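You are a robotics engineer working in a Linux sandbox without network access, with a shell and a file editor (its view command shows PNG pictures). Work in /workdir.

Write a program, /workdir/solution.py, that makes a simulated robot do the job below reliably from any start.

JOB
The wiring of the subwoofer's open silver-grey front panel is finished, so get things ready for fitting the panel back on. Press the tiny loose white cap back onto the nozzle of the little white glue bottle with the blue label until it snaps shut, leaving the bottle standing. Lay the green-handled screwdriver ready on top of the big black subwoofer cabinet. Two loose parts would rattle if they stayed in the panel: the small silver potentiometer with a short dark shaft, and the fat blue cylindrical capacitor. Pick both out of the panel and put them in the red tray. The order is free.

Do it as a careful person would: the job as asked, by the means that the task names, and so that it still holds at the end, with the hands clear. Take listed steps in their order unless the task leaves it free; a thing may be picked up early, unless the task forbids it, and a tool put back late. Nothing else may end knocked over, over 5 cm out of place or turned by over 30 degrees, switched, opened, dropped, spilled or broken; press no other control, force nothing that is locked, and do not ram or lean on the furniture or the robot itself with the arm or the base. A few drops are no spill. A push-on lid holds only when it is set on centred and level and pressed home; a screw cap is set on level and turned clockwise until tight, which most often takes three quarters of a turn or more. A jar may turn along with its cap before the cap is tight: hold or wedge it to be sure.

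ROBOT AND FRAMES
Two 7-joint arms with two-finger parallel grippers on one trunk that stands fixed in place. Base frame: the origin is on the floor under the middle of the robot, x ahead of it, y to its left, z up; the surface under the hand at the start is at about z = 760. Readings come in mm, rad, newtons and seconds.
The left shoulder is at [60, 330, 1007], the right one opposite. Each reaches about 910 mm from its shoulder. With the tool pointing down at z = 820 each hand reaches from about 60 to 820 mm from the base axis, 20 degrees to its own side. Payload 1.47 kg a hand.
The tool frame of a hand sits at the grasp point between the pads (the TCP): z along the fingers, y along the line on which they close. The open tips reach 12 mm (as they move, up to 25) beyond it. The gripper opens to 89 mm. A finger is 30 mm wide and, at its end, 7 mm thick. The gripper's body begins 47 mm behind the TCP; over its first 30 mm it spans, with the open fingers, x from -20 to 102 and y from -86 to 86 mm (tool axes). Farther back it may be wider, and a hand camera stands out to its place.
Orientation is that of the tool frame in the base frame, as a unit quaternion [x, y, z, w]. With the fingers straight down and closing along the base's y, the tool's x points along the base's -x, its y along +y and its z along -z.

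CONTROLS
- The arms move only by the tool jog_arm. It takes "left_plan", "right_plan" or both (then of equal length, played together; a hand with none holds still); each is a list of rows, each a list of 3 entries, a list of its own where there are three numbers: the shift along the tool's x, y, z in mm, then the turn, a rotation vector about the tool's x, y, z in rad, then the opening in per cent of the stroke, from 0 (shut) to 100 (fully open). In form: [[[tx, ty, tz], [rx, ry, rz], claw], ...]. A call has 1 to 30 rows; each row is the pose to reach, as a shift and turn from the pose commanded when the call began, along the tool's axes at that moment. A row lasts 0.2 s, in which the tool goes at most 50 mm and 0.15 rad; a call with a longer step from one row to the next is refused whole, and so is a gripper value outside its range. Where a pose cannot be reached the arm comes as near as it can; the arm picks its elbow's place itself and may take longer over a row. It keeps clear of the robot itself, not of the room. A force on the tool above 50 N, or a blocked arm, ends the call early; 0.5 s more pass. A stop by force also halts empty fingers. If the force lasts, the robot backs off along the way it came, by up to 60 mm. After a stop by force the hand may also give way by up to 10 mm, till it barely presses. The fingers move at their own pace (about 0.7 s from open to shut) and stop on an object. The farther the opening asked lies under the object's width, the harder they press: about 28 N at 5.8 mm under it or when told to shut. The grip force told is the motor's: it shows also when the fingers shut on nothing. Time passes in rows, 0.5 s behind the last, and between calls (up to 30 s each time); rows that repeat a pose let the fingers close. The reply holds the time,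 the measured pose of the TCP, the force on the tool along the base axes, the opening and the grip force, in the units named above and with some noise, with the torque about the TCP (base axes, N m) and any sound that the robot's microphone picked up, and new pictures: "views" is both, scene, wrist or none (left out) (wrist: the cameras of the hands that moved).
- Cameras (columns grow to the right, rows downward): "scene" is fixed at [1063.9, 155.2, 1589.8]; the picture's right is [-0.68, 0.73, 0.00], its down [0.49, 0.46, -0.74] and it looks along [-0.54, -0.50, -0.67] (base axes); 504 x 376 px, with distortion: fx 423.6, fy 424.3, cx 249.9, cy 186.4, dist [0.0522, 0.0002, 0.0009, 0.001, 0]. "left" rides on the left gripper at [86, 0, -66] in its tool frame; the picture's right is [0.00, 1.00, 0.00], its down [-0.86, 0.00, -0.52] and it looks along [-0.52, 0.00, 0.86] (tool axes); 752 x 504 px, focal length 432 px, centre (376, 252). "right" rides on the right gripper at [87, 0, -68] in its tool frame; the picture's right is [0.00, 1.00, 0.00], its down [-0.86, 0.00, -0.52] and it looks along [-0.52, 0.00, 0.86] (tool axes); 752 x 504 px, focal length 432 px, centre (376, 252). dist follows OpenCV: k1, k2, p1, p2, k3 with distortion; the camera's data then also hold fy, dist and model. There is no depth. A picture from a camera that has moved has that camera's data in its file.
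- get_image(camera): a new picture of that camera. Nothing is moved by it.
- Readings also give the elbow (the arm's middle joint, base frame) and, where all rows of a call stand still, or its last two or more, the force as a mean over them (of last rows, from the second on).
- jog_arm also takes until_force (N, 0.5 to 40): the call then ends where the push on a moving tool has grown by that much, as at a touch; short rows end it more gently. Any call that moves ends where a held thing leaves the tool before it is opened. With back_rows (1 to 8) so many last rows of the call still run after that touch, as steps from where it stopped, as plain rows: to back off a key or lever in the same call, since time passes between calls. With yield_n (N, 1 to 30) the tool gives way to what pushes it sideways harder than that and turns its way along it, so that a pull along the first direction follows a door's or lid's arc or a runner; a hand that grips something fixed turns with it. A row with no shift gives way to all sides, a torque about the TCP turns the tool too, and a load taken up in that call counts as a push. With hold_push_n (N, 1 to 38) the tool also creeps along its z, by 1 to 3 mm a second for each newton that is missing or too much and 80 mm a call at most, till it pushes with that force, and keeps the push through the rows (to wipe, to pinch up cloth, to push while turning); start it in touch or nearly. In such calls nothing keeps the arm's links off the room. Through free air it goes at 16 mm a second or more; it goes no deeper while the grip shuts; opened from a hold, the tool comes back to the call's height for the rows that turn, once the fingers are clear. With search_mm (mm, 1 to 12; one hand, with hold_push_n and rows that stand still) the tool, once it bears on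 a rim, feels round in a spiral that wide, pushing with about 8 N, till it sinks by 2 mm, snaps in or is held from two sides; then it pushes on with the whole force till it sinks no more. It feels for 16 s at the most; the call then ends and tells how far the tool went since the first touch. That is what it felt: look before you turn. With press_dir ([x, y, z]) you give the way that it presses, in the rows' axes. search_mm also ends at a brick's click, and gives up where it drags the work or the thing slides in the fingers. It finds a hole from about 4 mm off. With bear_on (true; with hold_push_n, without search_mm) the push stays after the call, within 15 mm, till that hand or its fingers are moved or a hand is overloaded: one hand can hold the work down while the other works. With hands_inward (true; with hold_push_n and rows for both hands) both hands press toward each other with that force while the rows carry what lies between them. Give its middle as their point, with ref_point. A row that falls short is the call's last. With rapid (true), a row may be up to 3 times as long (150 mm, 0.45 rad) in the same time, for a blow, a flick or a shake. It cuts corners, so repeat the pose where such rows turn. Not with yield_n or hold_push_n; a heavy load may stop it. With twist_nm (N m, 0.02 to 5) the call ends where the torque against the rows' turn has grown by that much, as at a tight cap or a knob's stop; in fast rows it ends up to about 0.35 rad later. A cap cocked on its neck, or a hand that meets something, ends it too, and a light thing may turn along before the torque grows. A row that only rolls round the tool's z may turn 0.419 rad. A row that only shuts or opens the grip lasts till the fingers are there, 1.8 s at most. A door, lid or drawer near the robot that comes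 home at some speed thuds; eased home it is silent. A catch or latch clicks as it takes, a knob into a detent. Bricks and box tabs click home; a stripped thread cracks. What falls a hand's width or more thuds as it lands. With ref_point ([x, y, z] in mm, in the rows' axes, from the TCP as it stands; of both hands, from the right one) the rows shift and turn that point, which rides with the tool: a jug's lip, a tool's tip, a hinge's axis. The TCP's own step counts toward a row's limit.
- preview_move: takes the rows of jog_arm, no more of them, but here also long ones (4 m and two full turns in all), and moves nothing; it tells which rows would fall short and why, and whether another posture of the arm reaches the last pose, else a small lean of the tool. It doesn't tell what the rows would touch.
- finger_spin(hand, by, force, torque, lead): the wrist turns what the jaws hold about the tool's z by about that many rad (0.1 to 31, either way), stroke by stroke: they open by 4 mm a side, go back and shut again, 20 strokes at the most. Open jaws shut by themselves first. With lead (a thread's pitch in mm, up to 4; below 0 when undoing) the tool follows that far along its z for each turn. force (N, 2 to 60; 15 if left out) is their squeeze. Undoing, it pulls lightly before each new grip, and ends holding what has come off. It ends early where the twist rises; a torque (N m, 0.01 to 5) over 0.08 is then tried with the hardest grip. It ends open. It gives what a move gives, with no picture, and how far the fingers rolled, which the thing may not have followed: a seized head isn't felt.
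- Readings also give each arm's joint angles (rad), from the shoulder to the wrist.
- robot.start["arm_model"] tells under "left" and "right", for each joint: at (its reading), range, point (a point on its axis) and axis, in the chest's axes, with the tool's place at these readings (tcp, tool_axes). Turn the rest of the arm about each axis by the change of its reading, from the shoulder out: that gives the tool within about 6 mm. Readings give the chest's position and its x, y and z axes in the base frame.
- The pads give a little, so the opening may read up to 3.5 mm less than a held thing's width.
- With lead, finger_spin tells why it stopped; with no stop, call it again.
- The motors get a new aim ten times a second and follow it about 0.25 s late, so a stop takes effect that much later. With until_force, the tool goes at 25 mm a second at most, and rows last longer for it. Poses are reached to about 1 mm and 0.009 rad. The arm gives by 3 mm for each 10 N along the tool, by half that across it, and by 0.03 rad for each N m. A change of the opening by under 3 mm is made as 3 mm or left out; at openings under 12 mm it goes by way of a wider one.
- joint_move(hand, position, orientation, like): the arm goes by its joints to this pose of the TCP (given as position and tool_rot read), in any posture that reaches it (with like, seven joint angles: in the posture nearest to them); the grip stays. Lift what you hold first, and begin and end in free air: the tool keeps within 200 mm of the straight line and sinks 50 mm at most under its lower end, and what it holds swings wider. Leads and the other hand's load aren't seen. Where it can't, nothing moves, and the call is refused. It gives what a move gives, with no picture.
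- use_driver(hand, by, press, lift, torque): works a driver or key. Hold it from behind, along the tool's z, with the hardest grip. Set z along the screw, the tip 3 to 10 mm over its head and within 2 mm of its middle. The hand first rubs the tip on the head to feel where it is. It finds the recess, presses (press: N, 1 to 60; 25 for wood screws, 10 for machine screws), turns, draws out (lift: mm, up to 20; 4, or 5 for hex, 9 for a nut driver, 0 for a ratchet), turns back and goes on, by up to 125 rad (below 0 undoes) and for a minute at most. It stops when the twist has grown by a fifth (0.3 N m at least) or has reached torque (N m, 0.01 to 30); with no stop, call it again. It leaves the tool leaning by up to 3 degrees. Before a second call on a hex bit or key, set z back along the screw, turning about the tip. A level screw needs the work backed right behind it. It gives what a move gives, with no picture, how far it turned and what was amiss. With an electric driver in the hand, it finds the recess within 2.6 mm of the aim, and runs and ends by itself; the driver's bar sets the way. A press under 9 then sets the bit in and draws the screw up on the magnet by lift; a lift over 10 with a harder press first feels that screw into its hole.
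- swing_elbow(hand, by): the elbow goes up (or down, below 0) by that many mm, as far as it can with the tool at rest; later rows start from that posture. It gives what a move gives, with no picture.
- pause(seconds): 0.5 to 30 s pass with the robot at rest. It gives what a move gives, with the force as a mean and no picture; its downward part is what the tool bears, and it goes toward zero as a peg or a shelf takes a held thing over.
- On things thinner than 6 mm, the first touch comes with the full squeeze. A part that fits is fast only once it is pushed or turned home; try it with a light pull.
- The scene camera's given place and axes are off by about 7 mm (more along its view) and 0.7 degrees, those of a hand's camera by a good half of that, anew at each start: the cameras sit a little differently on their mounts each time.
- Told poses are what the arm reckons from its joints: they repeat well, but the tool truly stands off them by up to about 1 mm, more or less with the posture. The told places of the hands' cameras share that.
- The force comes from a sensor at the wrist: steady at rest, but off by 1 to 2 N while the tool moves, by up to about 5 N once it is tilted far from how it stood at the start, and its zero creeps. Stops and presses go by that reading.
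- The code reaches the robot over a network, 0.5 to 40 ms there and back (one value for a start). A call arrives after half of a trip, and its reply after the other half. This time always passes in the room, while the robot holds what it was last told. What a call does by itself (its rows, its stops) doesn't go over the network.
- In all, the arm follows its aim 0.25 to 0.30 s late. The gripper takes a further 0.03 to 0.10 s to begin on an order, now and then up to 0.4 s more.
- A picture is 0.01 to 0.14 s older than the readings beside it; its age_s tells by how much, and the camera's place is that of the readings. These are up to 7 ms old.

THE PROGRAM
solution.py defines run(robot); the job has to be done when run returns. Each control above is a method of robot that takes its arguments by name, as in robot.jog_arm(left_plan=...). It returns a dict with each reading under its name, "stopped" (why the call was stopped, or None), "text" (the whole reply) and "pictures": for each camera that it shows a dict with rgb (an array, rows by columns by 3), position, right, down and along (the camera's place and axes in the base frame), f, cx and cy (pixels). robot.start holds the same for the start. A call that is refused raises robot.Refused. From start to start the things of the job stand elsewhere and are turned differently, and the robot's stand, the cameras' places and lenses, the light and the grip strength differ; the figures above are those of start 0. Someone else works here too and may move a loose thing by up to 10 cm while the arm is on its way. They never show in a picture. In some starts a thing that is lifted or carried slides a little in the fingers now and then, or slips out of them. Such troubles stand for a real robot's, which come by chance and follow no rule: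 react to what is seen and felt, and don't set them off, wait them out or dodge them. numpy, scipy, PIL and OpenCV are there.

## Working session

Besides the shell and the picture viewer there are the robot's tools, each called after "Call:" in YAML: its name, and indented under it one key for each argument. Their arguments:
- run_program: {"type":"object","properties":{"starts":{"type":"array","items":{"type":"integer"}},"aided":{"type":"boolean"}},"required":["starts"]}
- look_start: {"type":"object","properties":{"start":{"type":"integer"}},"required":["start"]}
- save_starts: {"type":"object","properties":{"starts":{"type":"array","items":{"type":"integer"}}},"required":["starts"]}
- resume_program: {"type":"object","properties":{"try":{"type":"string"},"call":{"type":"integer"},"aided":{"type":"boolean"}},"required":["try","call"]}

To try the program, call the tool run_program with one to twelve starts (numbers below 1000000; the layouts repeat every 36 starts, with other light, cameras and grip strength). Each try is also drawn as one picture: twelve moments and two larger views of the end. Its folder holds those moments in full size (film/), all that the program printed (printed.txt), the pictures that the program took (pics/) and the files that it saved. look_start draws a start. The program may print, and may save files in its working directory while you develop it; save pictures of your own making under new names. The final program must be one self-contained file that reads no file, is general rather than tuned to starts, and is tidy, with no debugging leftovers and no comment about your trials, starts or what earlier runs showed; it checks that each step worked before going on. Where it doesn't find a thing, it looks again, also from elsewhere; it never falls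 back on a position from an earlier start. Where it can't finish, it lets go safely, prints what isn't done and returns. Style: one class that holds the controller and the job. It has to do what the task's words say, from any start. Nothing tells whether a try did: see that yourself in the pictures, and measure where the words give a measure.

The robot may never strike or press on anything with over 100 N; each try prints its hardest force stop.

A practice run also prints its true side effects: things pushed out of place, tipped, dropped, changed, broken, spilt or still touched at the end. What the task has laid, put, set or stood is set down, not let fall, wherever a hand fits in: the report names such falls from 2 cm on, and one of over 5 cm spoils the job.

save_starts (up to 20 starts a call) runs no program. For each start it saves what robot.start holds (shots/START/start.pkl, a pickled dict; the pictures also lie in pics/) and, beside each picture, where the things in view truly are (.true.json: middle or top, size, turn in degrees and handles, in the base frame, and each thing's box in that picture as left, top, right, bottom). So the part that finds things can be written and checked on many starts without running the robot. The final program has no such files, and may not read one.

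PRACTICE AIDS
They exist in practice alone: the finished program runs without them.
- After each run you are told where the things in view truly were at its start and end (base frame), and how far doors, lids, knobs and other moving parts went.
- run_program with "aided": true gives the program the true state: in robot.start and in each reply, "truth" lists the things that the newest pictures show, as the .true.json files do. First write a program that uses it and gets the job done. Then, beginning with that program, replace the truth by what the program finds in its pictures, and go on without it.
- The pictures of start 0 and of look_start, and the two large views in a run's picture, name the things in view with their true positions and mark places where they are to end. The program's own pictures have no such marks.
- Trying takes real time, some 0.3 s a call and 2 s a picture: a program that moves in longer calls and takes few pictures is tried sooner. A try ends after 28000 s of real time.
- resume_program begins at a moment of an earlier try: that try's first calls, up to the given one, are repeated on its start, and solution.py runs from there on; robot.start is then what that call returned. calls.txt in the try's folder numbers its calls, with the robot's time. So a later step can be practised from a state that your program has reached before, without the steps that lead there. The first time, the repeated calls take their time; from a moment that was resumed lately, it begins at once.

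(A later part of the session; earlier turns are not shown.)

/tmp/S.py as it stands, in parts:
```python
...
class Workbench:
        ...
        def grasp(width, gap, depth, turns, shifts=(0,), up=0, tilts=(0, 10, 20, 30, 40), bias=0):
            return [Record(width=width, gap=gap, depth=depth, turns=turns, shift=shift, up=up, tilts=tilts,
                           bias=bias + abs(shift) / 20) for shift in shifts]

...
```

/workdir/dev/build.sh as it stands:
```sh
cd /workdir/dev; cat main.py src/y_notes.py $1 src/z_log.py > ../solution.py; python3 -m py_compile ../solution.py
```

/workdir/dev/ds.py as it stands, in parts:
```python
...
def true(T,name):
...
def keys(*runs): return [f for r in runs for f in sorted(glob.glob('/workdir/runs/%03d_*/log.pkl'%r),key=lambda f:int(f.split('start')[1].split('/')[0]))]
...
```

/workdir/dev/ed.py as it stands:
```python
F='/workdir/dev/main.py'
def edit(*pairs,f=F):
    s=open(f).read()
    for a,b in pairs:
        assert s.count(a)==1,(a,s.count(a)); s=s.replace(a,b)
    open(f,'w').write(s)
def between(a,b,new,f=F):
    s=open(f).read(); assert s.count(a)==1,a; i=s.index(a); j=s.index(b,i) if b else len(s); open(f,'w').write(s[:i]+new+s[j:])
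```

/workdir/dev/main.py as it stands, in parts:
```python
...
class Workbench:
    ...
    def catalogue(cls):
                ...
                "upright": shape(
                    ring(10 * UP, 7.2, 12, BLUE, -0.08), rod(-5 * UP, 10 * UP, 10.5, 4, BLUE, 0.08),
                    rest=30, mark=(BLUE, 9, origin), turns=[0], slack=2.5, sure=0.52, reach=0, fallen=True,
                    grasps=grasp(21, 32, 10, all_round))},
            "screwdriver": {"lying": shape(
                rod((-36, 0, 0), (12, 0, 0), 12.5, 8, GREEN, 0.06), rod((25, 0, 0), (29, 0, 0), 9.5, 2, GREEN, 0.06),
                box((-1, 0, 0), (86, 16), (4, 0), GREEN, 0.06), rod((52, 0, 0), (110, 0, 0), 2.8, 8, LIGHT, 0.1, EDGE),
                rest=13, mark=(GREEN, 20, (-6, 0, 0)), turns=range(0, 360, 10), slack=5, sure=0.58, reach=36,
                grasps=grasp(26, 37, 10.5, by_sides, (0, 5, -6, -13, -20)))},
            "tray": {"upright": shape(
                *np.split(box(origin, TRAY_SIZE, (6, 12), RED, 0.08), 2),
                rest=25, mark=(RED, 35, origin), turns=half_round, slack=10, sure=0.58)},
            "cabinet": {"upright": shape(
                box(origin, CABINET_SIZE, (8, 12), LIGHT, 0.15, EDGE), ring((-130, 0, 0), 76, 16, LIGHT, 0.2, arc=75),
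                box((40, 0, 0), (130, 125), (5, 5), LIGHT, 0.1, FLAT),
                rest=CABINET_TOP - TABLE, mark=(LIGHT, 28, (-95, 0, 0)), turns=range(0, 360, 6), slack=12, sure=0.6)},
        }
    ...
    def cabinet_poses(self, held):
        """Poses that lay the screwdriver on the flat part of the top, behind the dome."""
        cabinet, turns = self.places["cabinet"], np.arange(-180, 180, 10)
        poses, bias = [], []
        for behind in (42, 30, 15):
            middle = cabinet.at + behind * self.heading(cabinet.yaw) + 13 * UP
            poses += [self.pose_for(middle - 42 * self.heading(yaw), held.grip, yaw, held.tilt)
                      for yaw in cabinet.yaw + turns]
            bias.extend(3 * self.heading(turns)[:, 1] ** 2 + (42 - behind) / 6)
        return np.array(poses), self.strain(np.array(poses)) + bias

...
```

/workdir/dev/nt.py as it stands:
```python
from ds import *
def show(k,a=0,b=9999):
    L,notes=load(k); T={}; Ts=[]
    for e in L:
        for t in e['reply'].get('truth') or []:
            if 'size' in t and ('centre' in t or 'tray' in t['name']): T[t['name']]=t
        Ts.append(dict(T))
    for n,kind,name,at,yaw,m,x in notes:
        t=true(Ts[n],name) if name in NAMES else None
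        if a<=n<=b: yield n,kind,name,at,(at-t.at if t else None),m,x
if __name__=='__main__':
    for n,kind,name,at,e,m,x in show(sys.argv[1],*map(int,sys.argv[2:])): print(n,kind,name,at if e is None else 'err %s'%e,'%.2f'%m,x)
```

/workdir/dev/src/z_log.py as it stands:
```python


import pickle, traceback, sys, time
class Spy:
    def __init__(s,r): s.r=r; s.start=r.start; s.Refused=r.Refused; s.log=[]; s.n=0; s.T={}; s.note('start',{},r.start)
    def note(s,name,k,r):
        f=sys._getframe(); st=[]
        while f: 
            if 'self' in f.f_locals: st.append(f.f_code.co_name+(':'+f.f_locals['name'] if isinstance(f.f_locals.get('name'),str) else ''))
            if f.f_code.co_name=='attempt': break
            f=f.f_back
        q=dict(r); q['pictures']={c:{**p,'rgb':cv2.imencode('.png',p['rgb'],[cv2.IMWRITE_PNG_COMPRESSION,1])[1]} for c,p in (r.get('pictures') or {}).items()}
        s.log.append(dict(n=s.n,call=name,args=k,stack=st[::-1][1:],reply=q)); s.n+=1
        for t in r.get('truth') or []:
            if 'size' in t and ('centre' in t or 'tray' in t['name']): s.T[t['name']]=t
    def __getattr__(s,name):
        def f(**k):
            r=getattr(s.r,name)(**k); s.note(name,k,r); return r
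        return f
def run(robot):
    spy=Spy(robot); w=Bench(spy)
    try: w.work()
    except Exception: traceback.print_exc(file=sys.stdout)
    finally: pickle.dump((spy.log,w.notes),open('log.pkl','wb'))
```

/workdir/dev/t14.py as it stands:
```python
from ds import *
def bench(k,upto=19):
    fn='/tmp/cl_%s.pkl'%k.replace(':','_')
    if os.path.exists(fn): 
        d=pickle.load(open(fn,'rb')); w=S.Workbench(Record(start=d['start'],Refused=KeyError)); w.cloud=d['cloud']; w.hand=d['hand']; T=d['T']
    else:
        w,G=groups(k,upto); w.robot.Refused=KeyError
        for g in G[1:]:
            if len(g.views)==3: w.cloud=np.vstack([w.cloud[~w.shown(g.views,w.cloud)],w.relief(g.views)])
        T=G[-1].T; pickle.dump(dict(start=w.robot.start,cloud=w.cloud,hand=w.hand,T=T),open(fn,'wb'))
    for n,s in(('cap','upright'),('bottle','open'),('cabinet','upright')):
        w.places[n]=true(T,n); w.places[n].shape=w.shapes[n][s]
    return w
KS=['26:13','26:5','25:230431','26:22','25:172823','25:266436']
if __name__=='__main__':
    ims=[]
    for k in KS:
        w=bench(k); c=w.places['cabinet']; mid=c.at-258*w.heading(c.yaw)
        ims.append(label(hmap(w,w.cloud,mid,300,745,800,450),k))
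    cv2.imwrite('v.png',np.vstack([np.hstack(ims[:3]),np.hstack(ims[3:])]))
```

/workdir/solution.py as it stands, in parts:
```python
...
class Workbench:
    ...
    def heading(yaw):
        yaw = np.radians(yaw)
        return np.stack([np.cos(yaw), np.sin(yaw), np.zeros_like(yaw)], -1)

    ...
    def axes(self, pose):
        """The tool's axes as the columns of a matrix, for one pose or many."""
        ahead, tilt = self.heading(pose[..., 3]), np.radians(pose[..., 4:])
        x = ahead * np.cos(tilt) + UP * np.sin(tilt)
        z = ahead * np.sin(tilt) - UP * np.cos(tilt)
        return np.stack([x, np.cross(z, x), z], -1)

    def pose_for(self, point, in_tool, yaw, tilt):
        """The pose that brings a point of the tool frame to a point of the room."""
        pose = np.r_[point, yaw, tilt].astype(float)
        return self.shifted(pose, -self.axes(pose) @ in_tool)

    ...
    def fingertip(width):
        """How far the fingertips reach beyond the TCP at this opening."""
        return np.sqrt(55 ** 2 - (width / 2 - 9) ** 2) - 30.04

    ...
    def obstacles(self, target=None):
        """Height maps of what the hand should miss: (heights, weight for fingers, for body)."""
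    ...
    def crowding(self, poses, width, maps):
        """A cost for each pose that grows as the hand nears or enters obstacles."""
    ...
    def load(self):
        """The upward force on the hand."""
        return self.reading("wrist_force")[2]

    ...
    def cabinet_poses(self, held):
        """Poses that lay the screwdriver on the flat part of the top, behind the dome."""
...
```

```bash
cd /workdir/dev && cat > t17.py <<'E'
from nt import *
for name in('potentiometer','capacitor'):
    R=[]
    for k in keys(15,16,17,22,25):
        N=[x for x in show(k,1) if x[2]==name and x[4] is not None]
        R+=[np.r_[a[4],b[4]] for a,b in zip(N,N[1:]) if b[1]=='still' and a[1]=='find']
    R=np.array(R); print(name,len(R))
    for t,E in(('find',R[:,:3]),('still',R[:,3:]),('mean',(R[:,:3]+R[:,3:])/2)):
        xy=np.hypot(E[:,0],E[:,1]); print(' ',t,'xy rms %.2f max %.1f | z mean %.2f sd %.2f range %.1f %.1f'%(np.sqrt((xy**2).mean()),xy.max(),E[:,2].mean(),E[:,2].std(),E[:,2].min(),E[:,2].max()))
E
python3 t17.py; python3 - <<'E'
from ed import *
edit(("grasps=grasp(26, 37, 10.5, by_sides, (0, 5, -6, -13, -20)))},","grasps=grasp(26, 37, 10.5, by_sides, (0, 5, -6, -13, -20), tilts=range(0, 60, 10)))},"))
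E
sh build.sh
```

```text
potentiometer 42
  find xy rms 0.92 max 1.8 | z mean 0.81 sd 0.71 range -0.5 2.3
  still xy rms 21.28 max 98.4 | z mean 0.67 sd 1.11 range -3.3 2.7
  mean xy rms 10.65 max 49.3 | z mean 0.74 sd 0.80 range -1.7 2.2
capacitor 36
  find xy rms 0.95 max 1.9 | z mean 1.58 sd 0.79 range -0.4 2.9
  still xy rms 26.70 max 92.8 | z mean 1.88 sd 1.12 range -0.4 4.0
  mean xy rms 13.38 max 46.3 | z mean 1.73 sd 0.82 range -0.4 3.5
```

Call:
run_program:
  starts: [338446,172823,17,28,360049,345647]
  aided: true

```text
start 338446: the program ran to its end; ended at 274 s after 112 calls; force stops 0; side effects: none; picture: runs/028_start338446/film.png
truly, at the start (base frame, mm): instant glue bottle middle [655.0, -500.0, 811.0], turned 29.0 degrees; green screwdriver middle [600.0, -495.0, 774.0], turned -90.0 degrees; subwoofer cabinet middle [923.0, -276.0, 880.0], turned -78.0 degrees; loose potentiometer middle [656.0, -276.0, 783.0], turned -90.0 degrees; red scrap tray top [620.0, 20.0, 763.0], turned -90.0 degrees; blue capacitor middle [644.0, -357.0, 784.0], turned 0.0 degrees
truly, at the end (base frame, mm): instant glue bottle middle [656.0, -500.0, 811.0], turned 28.0 degrees; green screwdriver middle [940.0, -278.0, 1004.0], turned 2.0 degrees; subwoofer cabinet middle [923.0, -276.0, 880.0], turned -78.0 degrees; loose potentiometer middle [622.0, -4.0, 776.0], turned 178.0 degrees; red scrap tray top [621.0, 20.0, 763.0], turned -90.0 degrees; blue capacitor middle [619.0, 46.0, 774.0], turned -87.0 degrees; red solder spool middle [642.0, -78.0, 800.0], turned 110.0 degrees; red scrap tray middle [621.0, 20.0, 772.0], turned -90.0 degrees; speaker mains cord middle [697.0, -129.0, 716.0]; satellite speaker middle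 [840.0, 2.0, 836.0], turned 107.0 degrees; black key fob middle [731.0, 189.0, 764.0], turned -125.0 degrees; ribbon cable wire middle [757.0, -269.0, 831.0]; speaker switch middle [507.0, -64.0, 626.0], turned to -11.0 degrees (shut -11.0, open 11.0); ribbon cable wire middle [759.0, -271.0, 831.0]; ribbon cable wire middle [760.0, -273.0, 832.0]; ribbon cable wire middle [761.0, -275.0, 833.0]
truly, parts that move: speaker switch turns from -11 (shut) to 11 (open) degrees: -11 at the start, -11 to -11 on the way, -11 at the end

start 172823: the program ran to its end; ended at 294 s after 122 calls; force stops 0; side effects: none; picture: runs/028_start172823/film.png
truly, at the start (base frame, mm): instant glue bottle middle [643.0, -504.0, 811.0], turned 123.0 degrees; green screwdriver middle [600.0, -495.0, 774.0], turned -90.0 degrees; subwoofer cabinet middle [923.0, -276.0, 880.0], turned -78.0 degrees; loose potentiometer middle [656.0, -276.0, 783.0], turned -90.0 degrees; red scrap tray top [620.0, 20.0, 763.0], turned -90.0 degrees; blue capacitor middle [644.0, -357.0, 784.0], turned 0.0 degrees
truly, at the end (base frame, mm): instant glue bottle middle [643.0, -504.0, 811.0], turned 123.0 degrees; green screwdriver middle [939.0, -271.0, 1006.0], turned 3.0 degrees; subwoofer cabinet middle [923.0, -276.0, 880.0], turned -78.0 degrees; loose potentiometer middle [620.0, 42.0, 776.0], turned -61.0 degrees; red scrap tray top [620.0, 20.0, 763.0], turned -90.0 degrees; blue capacitor middle [624.0, -4.0, 775.0], turned -178.0 degrees; red solder spool middle [642.0, -78.0, 800.0], turned 110.0 degrees; red scrap tray middle [620.0, 20.0, 772.0], turned -90.0 degrees; speaker mains cord middle [697.0, -129.0, 716.0]; satellite speaker middle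 [840.0, 3.0, 836.0], turned 107.0 degrees; ribbon cable wire middle [757.0, -269.0, 831.0]; ribbon cable wire middle [759.0, -271.0, 831.0]; ribbon cable wire middle [760.0, -273.0, 832.0]; ribbon cable wire middle [761.0, -275.0, 833.0]; silver front panel middle [661.0, -317.0, 785.0], turned -105.0 degrees; speaker switch middle [507.0, -64.0, 626.0], turned to -11.0 degrees (shut -11.0, open 11.0)
truly, parts that move: speaker switch turns from -11 (shut) to 11 (open) degrees: -11 at the start, -11 to -11 on the way, -11 at the end

start 17: the program ran to its end; ended at 305 s after 128 calls; force stops 0; side effects: none; picture: runs/028_start17/film.png
truly, at the start (base frame, mm): instant glue bottle middle [838.0, 39.0, 811.0], turned 78.0 degrees; green screwdriver middle [810.0, -32.0, 774.0], turned -45.0 degrees; subwoofer cabinet middle [883.0, 351.0, 880.0], turned -33.0 degrees; loose potentiometer middle [694.0, 163.0, 783.0], turned -45.0 degrees; red scrap tray top [460.0, 346.0, 763.0], turned -45.0 degrees; blue capacitor middle [743.0, 97.0, 784.0], turned 45.0 degrees; red solder spool middle [544.0, 293.0, 800.0], turned 155.0 degrees
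truly, at the end (base frame, mm): instant glue bottle middle [837.0, 40.0, 811.0], turned 78.0 degrees; green screwdriver middle [904.0, 381.0, 1004.0], turned 17.0 degrees; subwoofer cabinet middle [883.0, 351.0, 880.0], turned -33.0 degrees; loose potentiometer middle [442.0, 365.0, 776.0], turned -136.0 degrees; red scrap tray top [460.0, 346.0, 763.0], turned -45.0 degrees; blue capacitor middle [476.0, 329.0, 775.0], turned 44.0 degrees; red solder spool middle [544.0, 293.0, 800.0], turned 155.0 degrees; red scrap tray middle [460.0, 346.0, 772.0], turned -45.0 degrees; speaker mains cord middle [619.0, 295.0, 716.0]; satellite speaker middle [628.0, 490.0, 836.0], turned 152.0 degrees; ribbon cable wire middle [761.0, 239.0, 831.0]; ribbon cable wire middle [764.0, 239.0, 831.0]; ribbon cable wire middle [766.0, 238.0, 832.0]; ribbon cable wire middle [768.0, 238.0, 833.0]; speaker switch middle [439.0, 207.0, 626.0], turned to -11.0 degrees (shut -11.0, open 11.0); speaker plug middle [479.0, 157.0, 618.0], turned -45.0 degrees
truly, parts that move: speaker switch turns from -11 (shut) to 11 (open) degrees: -11 at the start, -11 to -11 on the way, -11 at the end

start 28: the program ran to its end; ended at 278 s after 117 calls; force stops 0; side effects: none; picture: runs/028_start28/film.png
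truly, at the start (base frame, mm): instant glue bottle middle [823.0, 16.0, 811.0], turned 110.0 degrees; green screwdriver middle [810.0, -31.0, 774.0], turned -45.0 degrees; subwoofer cabinet middle [883.0, 351.0, 880.0], turned -32.0 degrees; loose potentiometer middle [694.0, 163.0, 783.0], turned -45.0 degrees; red scrap tray top [459.0, 347.0, 763.0], turned -45.0 degrees; blue capacitor middle [743.0, 98.0, 784.0], turned 45.0 degrees
truly, at the end (base frame, mm): instant glue bottle middle [823.0, 16.0, 811.0], turned 110.0 degrees; green screwdriver middle [905.0, 384.0, 1004.0], turned 16.0 degrees; subwoofer cabinet middle [883.0, 351.0, 880.0], turned -32.0 degrees; loose potentiometer middle [442.0, 366.0, 776.0], turned 138.0 degrees; red scrap tray top [460.0, 347.0, 763.0], turned -45.0 degrees; blue capacitor middle [479.0, 330.0, 775.0], turned 43.0 degrees; red scrap tray middle [460.0, 347.0, 772.0], turned -45.0 degrees; red solder spool middle [544.0, 293.0, 800.0], turned 155.0 degrees; black key fob middle [418.0, 545.0, 764.0], turned -80.0 degrees; satellite speaker middle [628.0, 490.0, 836.0], turned 152.0 degrees; speaker mains cord middle [619.0, 296.0, 716.0]; black motorbike key middle [261.0, 587.0, 763.0], turned -45.0 degrees; speaker switch middle [439.0, 207.0, 626.0], turned to -11.0 degrees (shut -11.0, open 11.0); bunch of keys middle [325.0, 695.0, 766.0], turned -45.0 degrees; black phone middle [424.0, 706.0, 764.0], turned 35.0 degrees; satellite speaker middle [579.0, 700.0, 836.0], turned 162.0 degrees
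truly, parts that move: speaker switch turns from -11 (shut) to 11 (open) degrees: -11 at the start, -11 to -11 on the way, -11 at the end

start 360049: the program ran to its end; ended at 300 s after 124 calls; force stops 0; side effects: none; picture: runs/028_start360049/film.png
truly, at the start (base frame, mm): instant glue bottle middle [826.0, 46.0, 811.0], turned -112.0 degrees; green screwdriver middle [774.0, 4.0, 774.0], turned -45.0 degrees; subwoofer cabinet middle [848.0, 387.0, 880.0], turned -32.0 degrees; loose potentiometer middle [659.0, 198.0, 783.0], turned -45.0 degrees; red scrap tray top [424.0, 382.0, 763.0], turned -45.0 degrees; blue capacitor middle [708.0, 133.0, 784.0], turned 45.0 degrees
truly, at the end (base frame, mm): instant glue bottle middle [826.0, 46.0, 811.0], turned -112.0 degrees; green screwdriver middle [876.0, 414.0, 1004.0], turned 26.0 degrees; subwoofer cabinet middle [848.0, 387.0, 880.0], turned -32.0 degrees; loose potentiometer middle [408.0, 400.0, 776.0], turned -135.0 degrees; red scrap tray top [425.0, 382.0, 763.0], turned -45.0 degrees; blue capacitor middle [442.0, 366.0, 775.0], turned -132.0 degrees; red scrap tray middle [425.0, 382.0, 772.0], turned -45.0 degrees; red solder spool middle [509.0, 328.0, 800.0], turned 155.0 degrees; black key fob middle [382.0, 580.0, 764.0], turned -80.0 degrees; satellite speaker middle [592.0, 526.0, 836.0], turned 152.0 degrees; speaker mains cord middle [584.0, 331.0, 716.0]; white speaker wire middle [649.0, 515.0, 776.0]; black motorbike key middle [226.0, 622.0, 763.0], turned -45.0 degrees; speaker switch middle [403.0, 242.0, 626.0], turned to -11.0 degrees (shut -11.0, open 11.0); bunch of keys middle [290.0, 731.0, 766.0], turned -45.0 degrees; black phone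 middle [388.0, 741.0, 764.0], turned 35.0 degrees
truly, parts that move: speaker switch turns from -11 (shut) to 11 (open) degrees: -11 at the start, -11 to -11 on the way, -11 at the end

start 345647: the program ran to its end; ended at 281 s after 112 calls; force stops 0; side effects: none; picture: runs/028_start345647/film.png
truly, at the start (base frame, mm): instant glue bottle middle [599.0, -552.0, 811.0], turned -135.0 degrees; green screwdriver middle [550.0, -545.0, 774.0], turned -90.0 degrees; subwoofer cabinet middle [873.0, -326.0, 880.0], turned -78.0 degrees; loose potentiometer middle [606.0, -326.0, 783.0], turned -90.0 degrees; red scrap tray top [570.0, -30.0, 763.0], turned -90.0 degrees; blue capacitor middle [594.0, -407.0, 784.0], turned 0.0 degrees
truly, at the end (base frame, mm): instant glue bottle middle [599.0, -552.0, 811.0], turned -135.0 degrees; green screwdriver middle [900.0, -323.0, 1006.0], turned 1.0 degrees; subwoofer cabinet middle [873.0, -326.0, 880.0], turned -78.0 degrees; loose potentiometer middle [570.0, -5.0, 776.0], turned -179.0 degrees; red scrap tray top [570.0, -30.0, 763.0], turned -90.0 degrees; blue capacitor middle [575.0, -53.0, 774.0], turned -178.0 degrees; red solder spool middle [592.0, -128.0, 800.0], turned 110.0 degrees; red scrap tray middle [570.0, -30.0, 772.0], turned -90.0 degrees; speaker mains cord middle [647.0, -179.0, 716.0]; satellite speaker middle [790.0, -47.0, 836.0], turned 107.0 degrees; ribbon cable wire middle [707.0, -319.0, 831.0]; speaker switch middle [457.0, -114.0, 626.0], turned to -11.0 degrees (shut -11.0, open 11.0); silver front panel middle [611.0, -367.0, 785.0], turned -105.0 degrees; lilac wire middle [647.0, -384.0, 792.0]; speaker plug middle [450.0, -178.0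, 618.0], turned -90.0 degrees; white speaker wire middle [823.0, -95.0, 776.0]
truly, parts that move: speaker switch turns from -11 (shut) to 11 (open) degrees: -11 at the start, -11 to -11 on the way, -11 at the end
```

```bash
cd /workdir/dev && python3 ana.py 28 | cut -c1-150; cat > t18.py <<'E'
from t14 import *
from nt import show
print('large still errors:',[(k.split('/')[-2],x[2],x[6]) for k in keys(15,16,17,22,25) for x in show(k,1) if x[1]=='still' and x[2] in('potentiometer','capacitor') and x[4] is not None and np.hypot(*x[4][:2])>5])
for k,n in(('28:338446',48),('28:172823',58),('28:17',60)):
    w=bench(k,n); T=pickle.load(open('/tmp/cl_%s.pkl'%k.replace(':','_'),'rb'))['T']; w.places['cabinet'].at[2]=992
    L,_=load(k); p=true({t['name']:t for t in L[0]['reply']['truth']},'screwdriver'); p.shape=w.shapes['screwdriver']['lying']; w.places['screwdriver']=p; maps=w.obstacles(p); print(k)
    for tilt in(30,40,45,50):
        out=[]
        for shift in(12,5,0,-6,-13,-20):
            lean,across=np.radians(tilt),-10; below=(10.5-4*np.sin(lean))/np.cos(lean)
            q=w.pose_for(p.at+shift*w.heading(p.yaw),np.array([across,0,w.fingertip(26)-below]),p.yaw,tilt)
            cr=max(w.crowding(q[None],x,maps)[0] for x in(37,26)); P,c=w.cabinet_poses(Record(grip=(p.at-q[:3])@w.axes(q),tilt=tilt))
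            out.append('%d: %.0f+%.0f(b%d)'%(shift,cr,c.min(),(42,30,15)[c.argmin()//36]))
        print('  ',tilt,' | '.join(out))
E
python3 t18.py; grep -l "MOVE\|moved" ../runs/01[5-7]_*/printed.txt | head; tail -n 45 ../runs/016_start2/solution.py | grep -n "class Bench" ; diff <(tail -n 70 ../runs/017_start3/solution.py) <(tail -n 70 ../runs/015_start3/solution.py) | grep '^<' | head -14 | cut -c1-170
```

```text
028_start17 l ++++ touch 2 F7@43 cap slid@28 [ 0.   0.6 -0.8  7. ]; cap slid@32 [ 0.4 -0.7 -0.  -5. ]; snap@43(7N); pot slid@91 [-0.6 -1.5  1.2 -1. ]
028_start28 l ++++ touch 1 F8@35 snap@35(8N); pot slid@81 [-1.2 -0.   5.  34. ]; pot slid@83 [ -0.6   0.5  -0.2 -29. ]
028_start172823 r ++++ touch 1 F15@40 snap@40(15N); sd slid@62 [ 2.6  1.1 -0.   1. ]; pot slid@88 [ 0.1 -1.4  0.7 31. ]; pot slid@90 [ -0.3   1.3  -0.
028_start338446 r ++++ touch 1 F9@34 snap@34(9N); sd slid@53 [-2.1  0.3  1.5  1. ]; sd slid@54 [ 1.5 -1.4 -0.1  0. ]; pot slid@78 [ 0.2 -0.9 -0.3 11. 
028_start345647 r ++++ touch 1 F7@33 snap@33(7N); pot slid@78 [-0.2  0.4  0.7 11. ]; pot slid@80 [  0.1  -1.2  -1.  -11. ]; C slid@101 [  1.    0.8   
028_start360049 l ++++ touch 1 F13@38 snap@38(13N); sd slid@61 [-2.5 -0.3  3.8  1. ]; sd moved@65 [ 1. -3. -1.]; pot slid@84 [ 0.3  0.4  2.8 -1. ]; po
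../runs/017_start10/printed.txt
../runs/017_start18/printed.txt
../runs/017_start19/printed.txt
../runs/017_start20/printed.txt
../runs/017_start3/printed.txt
../runs/017_start8/printed.txt
11:class Bench(Bench):
< 
<     rng=None; moved=()
<     def fake(self,name):
<         if self.rng is None: self.rng=np.random.default_rng(int(self.robot.start['pictures']['left']['rgb'].sum()))
<         if name in self.moved: return
<         self.moved+=(name,); p=self.places[name]
<         while True:
<             e=self.rng.uniform(15,100)*self.heading(self.rng.uniform(0,360)); c=self.cloud
<             if name in('bottle','tray') or (c[self.apart(c,p.at+e)<30,2]>805).sum()<10: break
<         p.at=p.at+e; p.yaw+=self.rng.uniform(-30,30); self.leads[name]=p.at; print('MOVE',name,self.robot.n,e.round())
<         self.fake(name); super().pick(name,d)
<         if name=='cap': self.fake('bottle')
<         if name=='capacitor': self.fake('tray')Traceback (most recent call last):
  File "/workdir/dev/t18.py", line 3, in <module>
    print('large still errors:',[(k.split('/')[-2],x[2],x[6]) for k in keys(15,16,17,22,25) for x in show(k,1) if x[1]=='still' and x[2] in('potentiometer','capacitor') and x[4] is not None and np.hypot(*x[4][:2])>5])
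                                                                                                     ~~~~^^^^^
  File "/workdir/dev/nt.py", line 9, in show
    t=true(Ts[n],name) if name in NAMES else None
                                  ^^^^^
NameError: name 'NAMES' is not defined
```

```bash
cd /workdir/dev && sed -i '1,2c from nt import *\nfrom t14 import bench' t18.py && python3 t18.py
```

```text
large still errors: [('017_start3', 'potentiometer', False), ('017_start3', 'capacitor', False), ('017_start8', 'potentiometer', False), ('017_start8', 'capacitor', False), ('017_start10', 'potentiometer', False), ('017_start10', 'capacitor', False), ('017_start18', 'potentiometer', False), ('017_start18', 'capacitor', False), ('017_start19', 'potentiometer', False), ('017_start19', 'capacitor', False), ('017_start20', 'potentiometer', False), ('017_start20', 'capacitor', False)]
28:338446
   30 12: 3+503(b42) | 5: 2+503(b42) | 0: 1+503(b42) | -6: 1+503(b42) | -13: 5+503(b42) | -20: 4+503(b42)
   40 12: 2+503(b42) | 5: 2+7(b15) | 0: 2+6(b15) | -6: 6+5(b15) | -13: 10+4(b30) | -20: 7+3(b30)
   45 12: 2+5(b15) | 5: 4+4(b30) | 0: 4+3(b30) | -6: 6+2(b42) | -13: 11+1(b42) | -20: 12+0(b42)
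   50 12: 6+3(b30) | 5: 9+1(b42) | 0: 9+1(b42) | -6: 10+0(b42) | -13: 14+0(b42) | -20: 15+0(b42)
28:172823
   30 12: 7+503(b42) | 5: 6+503(b42) | 0: 5+503(b42) | -6: 11+503(b42) | -13: 10+503(b42) | -20: 7+503(b42)
   40 12: 5+503(b42) | 5: 2+7(b15) | 0: 6+6(b15) | -6: 12+5(b15) | -13: 14+4(b30) | -20: 11+3(b30)
   45 12: 6+5(b15) | 5: 8+4(b30) | 0: 8+3(b30) | -6: 14+2(b42) | -13: 15+1(b42) | -20: 14+0(b42)
   50 12: 9+3(b30) | 5: 10+1(b42) | 0: 12+1(b42) | -6: 16+0(b42) | -13: 18+0(b42) | -20: 16+0(b42)
28:17
   30 12: 410+9(b15) | 5: 343+7(b15) | 0: 262+6(b30) | -6: 188+4(b42) | -13: 10+3(b42) | -20: 11+2(b42)
   40 12: 318+1(b42) | 5: 226+1(b42) | 0: 140+1(b42) | -6: 45+1(b42) | -13: 12+1(b42) | -20: 12+1(b42)
   45 12: 261+1(b42) | 5: 153+1(b42) | 0: 83+1(b42) | -6: 13+0(b42) | -13: 12+0(b42) | -20: 15+0(b42)
   50 12: 230+0(b42) | 5: 138+0(b42) | 0: 16+0(b42) | -6: 16+0(b42) | -13: 16+0(b42) | -20: 16+0(b42)
```

```bash
cd /workdir/dev && python3 - <<'E'
from ed import *
edit(("(42 - behind) / 6)","(42 - behind) / 2)"))
E
sh build.sh; diff main.py main_v4.py
```

```text
619c619
<                 grasps=grasp(26, 37, 10.5, by_sides, (0, 5, -6, -13, -20), tilts=range(0, 60, 10)))},
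---
>                 grasps=grasp(26, 37, 10.5, by_sides, (0, 5, -6, -13, -20)))},
1024c1024
<             bias.extend(3 * self.heading(turns)[:, 1] ** 2 + (42 - behind) / 2)
---
>             bias.extend(3 * self.heading(turns)[:, 1] ** 2 + (42 - behind) / 6)
```

Call:
run_program:
  starts: [338446,172823,295240,17,230431,345647]
  aided: true

```text
start 338446: the program ran to its end; ended at 274 s after 111 calls; force stops 0; side effects: none; picture: runs/029_start338446/film.png
truly, at the start (base frame, mm): instant glue bottle middle [655.0, -500.0, 811.0], turned 29.0 degrees; green screwdriver middle [600.0, -495.0, 774.0], turned -90.0 degrees; subwoofer cabinet middle [923.0, -276.0, 880.0], turned -78.0 degrees; loose potentiometer middle [656.0, -276.0, 783.0], turned -90.0 degrees; red scrap tray top [620.0, 20.0, 763.0], turned -90.0 degrees; blue capacitor middle [644.0, -357.0, 784.0], turned 0.0 degrees
truly, at the end (base frame, mm): instant glue bottle middle [656.0, -500.0, 811.0], turned 29.0 degrees; green screwdriver middle [959.0, -262.0, 1004.0], turned 5.0 degrees; subwoofer cabinet middle [923.0, -276.0, 880.0], turned -78.0 degrees; loose potentiometer middle [621.0, 45.0, 776.0], turned -152.0 degrees; red scrap tray top [620.0, 20.0, 763.0], turned -90.0 degrees; blue capacitor middle [622.0, -4.0, 775.0], turned 177.0 degrees; red solder spool middle [642.0, -78.0, 800.0], turned 110.0 degrees; red scrap tray middle [620.0, 20.0, 772.0], turned -90.0 degrees; speaker mains cord middle [697.0, -129.0, 716.0]; satellite speaker middle [840.0, 2.0, 836.0], turned 107.0 degrees; ribbon cable wire middle [757.0, -269.0, 831.0]; ribbon cable wire middle [759.0, -271.0, 831.0]; ribbon cable wire middle [760.0, -273.0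, 832.0]; ribbon cable wire middle [761.0, -275.0, 833.0]; silver front panel middle [661.0, -317.0, 785.0], turned -105.0 degrees; speaker switch middle [507.0, -64.0, 626.0], turned to -11.0 degrees (shut -11.0, open 11.0)
truly, parts that move: speaker switch turns from -11 (shut) to 11 (open) degrees: -11 at the start, -11 to -11 on the way, -11 at the end

start 172823: the program ran to its end; ended at 259 s after 179 calls; force stops 0; side effects: none; picture: runs/029_start172823/film.png
truly, at the start (base frame, mm): instant glue bottle middle [643.0, -504.0, 811.0], turned 123.0 degrees; green screwdriver middle [600.0, -495.0, 774.0], turned -90.0 degrees; subwoofer cabinet middle [923.0, -276.0, 880.0], turned -78.0 degrees; loose potentiometer middle [656.0, -276.0, 783.0], turned -90.0 degrees; red scrap tray top [620.0, 20.0, 763.0], turned -90.0 degrees; blue capacitor middle [644.0, -357.0, 784.0], turned 0.0 degrees
truly, at the end (base frame, mm): instant glue bottle middle [643.0, -504.0, 811.0], turned 123.0 degrees; green screwdriver middle [960.0, -260.0, 1004.0], turned 5.0 degrees; subwoofer cabinet middle [923.0, -276.0, 880.0], turned -78.0 degrees; loose potentiometer middle [656.0, -276.0, 783.0], turned -90.0 degrees; red scrap tray top [620.0, 20.0, 763.0], turned -90.0 degrees; blue capacitor middle [644.0, -357.0, 784.0], turned 0.0 degrees; ribbon cable wire middle [761.0, -275.0, 833.0]; ribbon cable wire middle [760.0, -273.0, 832.0]; ribbon cable wire middle [759.0, -271.0, 831.0]; ribbon cable wire middle [757.0, -269.0, 831.0]; white speaker wire middle [980.0, -139.0, 836.0]; lilac wire middle [697.0, -334.0, 792.0]; satellite speaker middle [987.0, -81.0, 836.0], turned 100.0 degrees; lilac signal wire middle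 [686.0, -368.0, 797.0]; lilac signal wire middle [682.0, -367.0, 796.0]; lilac signal wire middle [677.0, -366.0, 796.0]
screwdriver on the cabinet: the screwdriver was not found
potentiometer in the tray: the tray was not found
capacitor in the tray: the tray was not found
screwdriver on the cabinet: the screwdriver was not found
potentiometer in the tray: the tray was not found
capacitor in the tray: the tray was not found
Not done: screwdriver on the cabinet
Not done: potentiometer in the tray
Not done: capacitor in the tray

start 295240: the program ran to its end; ended at 293 s after 116 calls; force stops 0; side effects: none; picture: runs/029_start295240/film.png
truly, at the start (base frame, mm): instant glue bottle middle [660.0, -511.0, 811.0], turned 104.0 degrees; green screwdriver middle [600.0, -495.0, 774.0], turned -90.0 degrees; subwoofer cabinet middle [923.0, -276.0, 880.0], turned -78.0 degrees; loose potentiometer middle [656.0, -276.0, 783.0], turned -90.0 degrees; red scrap tray top [620.0, 20.0, 763.0], turned -90.0 degrees; blue capacitor middle [644.0, -357.0, 784.0], turned 0.0 degrees
truly, at the end (base frame, mm): instant glue bottle middle [660.0, -511.0, 811.0], turned 103.0 degrees; green screwdriver middle [965.0, -271.0, 1004.0], turned 4.0 degrees; subwoofer cabinet middle [923.0, -276.0, 880.0], turned -78.0 degrees; loose potentiometer middle [622.0, -4.0, 776.0], turned -179.0 degrees; red scrap tray top [620.0, 20.0, 763.0], turned -90.0 degrees; blue capacitor middle [623.0, 48.0, 775.0], turned 179.0 degrees; red solder spool middle [642.0, -78.0, 800.0], turned 110.0 degrees; red scrap tray middle [620.0, 20.0, 772.0], turned -90.0 degrees; satellite speaker middle [840.0, 2.0, 836.0], turned 107.0 degrees; speaker mains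 cord middle [697.0, -129.0, 716.0]; black key fob middle [731.0, 189.0, 764.0], turned -125.0 degrees; ribbon cable wire middle [757.0, -269.0, 831.0]; ribbon cable wire middle [759.0, -271.0, 831.0]; speaker switch middle [507.0, -64.0, 626.0], turned to -11.0 degrees (shut -11.0, open 11.0); ribbon cable wire middle [760.0, -273.0, 832.0]; white speaker wire middle [873.0, -45.0, 776.0]
truly, parts that move: speaker switch turns from -11 (shut) to 11 (open) degrees: -11 at the start, -11 to -11 on the way, -11 at the end

start 17: the program ran to its end; ended at 305 s after 125 calls; force stops 0; side effects: none; picture: runs/029_start17/film.png
truly, at the start (base frame, mm): instant glue bottle middle [838.0, 39.0, 811.0], turned 78.0 degrees; green screwdriver middle [810.0, -32.0, 774.0], turned -45.0 degrees; subwoofer cabinet middle [883.0, 351.0, 880.0], turned -33.0 degrees; loose potentiometer middle [694.0, 163.0, 783.0], turned -45.0 degrees; red scrap tray top [460.0, 346.0, 763.0], turned -45.0 degrees; blue capacitor middle [743.0, 97.0, 784.0], turned 45.0 degrees; red solder spool middle [544.0, 293.0, 800.0], turned 155.0 degrees
truly, at the end (base frame, mm): instant glue bottle middle [837.0, 39.0, 811.0], turned 79.0 degrees; green screwdriver middle [902.0, 392.0, 1004.0], turned 18.0 degrees; subwoofer cabinet middle [883.0, 351.0, 880.0], turned -33.0 degrees; loose potentiometer middle [443.0, 368.0, 776.0], turned -137.0 degrees; red scrap tray top [461.0, 346.0, 763.0], turned -45.0 degrees; blue capacitor middle [475.0, 329.0, 774.0], turned 40.0 degrees; red solder spool middle [544.0, 293.0, 800.0], turned 155.0 degrees; red scrap tray middle [461.0, 346.0, 772.0], turned -45.0 degrees; speaker mains cord middle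 [619.0, 295.0, 716.0]; satellite speaker middle [628.0, 490.0, 836.0], turned 152.0 degrees; ribbon cable wire middle [761.0, 239.0, 831.0]; ribbon cable wire middle [764.0, 239.0, 831.0]; ribbon cable wire middle [766.0, 238.0, 832.0]; ribbon cable wire middle [768.0, 238.0, 833.0]; speaker switch middle [439.0, 207.0, 626.0], turned to -11.0 degrees (shut -11.0, open 11.0); speaker plug middle [479.0, 157.0, 618.0], turned -45.0 degrees
truly, parts that move: speaker switch turns from -11 (shut) to 11 (open) degrees: -11 at the start, -11 to -11 on the way, -11 at the end

start 230431: the program ran to its end; ended at 276 s after 123 calls; force stops 0; side effects: none; picture: runs/029_start230431/film.png
truly, at the start (base frame, mm): instant glue bottle middle [819.0, 54.0, 811.0], turned 7.0 degrees; green screwdriver middle [774.0, 4.0, 774.0], turned -45.0 degrees; subwoofer cabinet middle [848.0, 387.0, 880.0], turned -32.0 degrees; loose potentiometer middle [659.0, 198.0, 783.0], turned -45.0 degrees; red scrap tray top [424.0, 382.0, 763.0], turned -45.0 degrees; blue capacitor middle [708.0, 133.0, 784.0], turned 45.0 degrees
truly, at the end (base frame, mm): instant glue bottle middle [818.0, 54.0, 811.0], turned 7.0 degrees; green screwdriver middle [874.0, 419.0, 1004.0], turned 28.0 degrees; subwoofer cabinet middle [848.0, 387.0, 880.0], turned -32.0 degrees; loose potentiometer middle [408.0, 399.0, 776.0], turned 47.0 degrees; red scrap tray top [425.0, 382.0, 763.0], turned -45.0 degrees; blue capacitor middle [441.0, 365.0, 775.0], turned 48.0 degrees; red scrap tray middle [425.0, 382.0, 772.0], turned -45.0 degrees; red solder spool middle [509.0, 328.0, 800.0], turned 155.0 degrees; black key fob middle [382.0, 580.0, 764.0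], turned -80.0 degrees; satellite speaker middle [592.0, 526.0, 836.0], turned 152.0 degrees; speaker mains cord middle [584.0, 331.0, 716.0]; white speaker wire middle [649.0, 515.0, 776.0]; speaker switch middle [403.0, 242.0, 626.0], turned to -11.0 degrees (shut -11.0, open 11.0); black phone middle [388.0, 741.0, 764.0], turned 35.0 degrees; ribbon cable wire middle [725.0, 274.0, 831.0]; satellite speaker middle [543.0, 735.0, 836.0], turned 162.0 degrees
truly, parts that move: speaker switch turns from -11 (shut) to 11 (open) degrees: -11 at the start, -11 to -11 on the way, -11 at the end

start 345647: the program ran to its end; ended at 282 s after 113 calls; force stops 0; side effects: none; picture: runs/029_start345647/film.png
truly, at the start (base frame, mm): instant glue bottle middle [599.0, -552.0, 811.0], turned -135.0 degrees; green screwdriver middle [550.0, -545.0, 774.0], turned -90.0 degrees; subwoofer cabinet middle [873.0, -326.0, 880.0], turned -78.0 degrees; loose potentiometer middle [606.0, -326.0, 783.0], turned -90.0 degrees; red scrap tray top [570.0, -30.0, 763.0], turned -90.0 degrees; blue capacitor middle [594.0, -407.0, 784.0], turned 0.0 degrees
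truly, at the end (base frame, mm): instant glue bottle middle [599.0, -552.0, 811.0], turned -135.0 degrees; green screwdriver middle [911.0, -310.0, 1004.0], turned 13.0 degrees; subwoofer cabinet middle [873.0, -326.0, 880.0], turned -78.0 degrees; loose potentiometer middle [571.0, -5.0, 776.0], turned 179.0 degrees; red scrap tray top [571.0, -30.0, 763.0], turned -90.0 degrees; blue capacitor middle [571.0, -52.0, 775.0], turned 1.0 degrees; red solder spool middle [592.0, -128.0, 800.0], turned 110.0 degrees; red scrap tray middle [571.0, -30.0, 772.0], turned -90.0 degrees; speaker mains cord middle [647.0, -179.0, 716.0]; satellite speaker middle [790.0, -47.0, 836.0], turned 107.0 degrees; ribbon cable wire middle [707.0, -319.0, 831.0]; speaker switch middle [457.0, -114.0, 626.0], turned to -11.0 degrees (shut -11.0, open 11.0); silver front panel middle [611.0, -367.0, 785.0], turned -105.0 degrees; lilac wire middle [647.0, -384.0, 792.0]; speaker plug middle [450.0, -178.0, 618.0], turned -90.0 degrees; white speaker wire middle [823.0, -95.0, 776.0]
truly, parts that move: speaker switch turns from -11 (shut) to 11 (open) degrees: -11 at the start, -11 to -11 on the way, -11 at the end
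```

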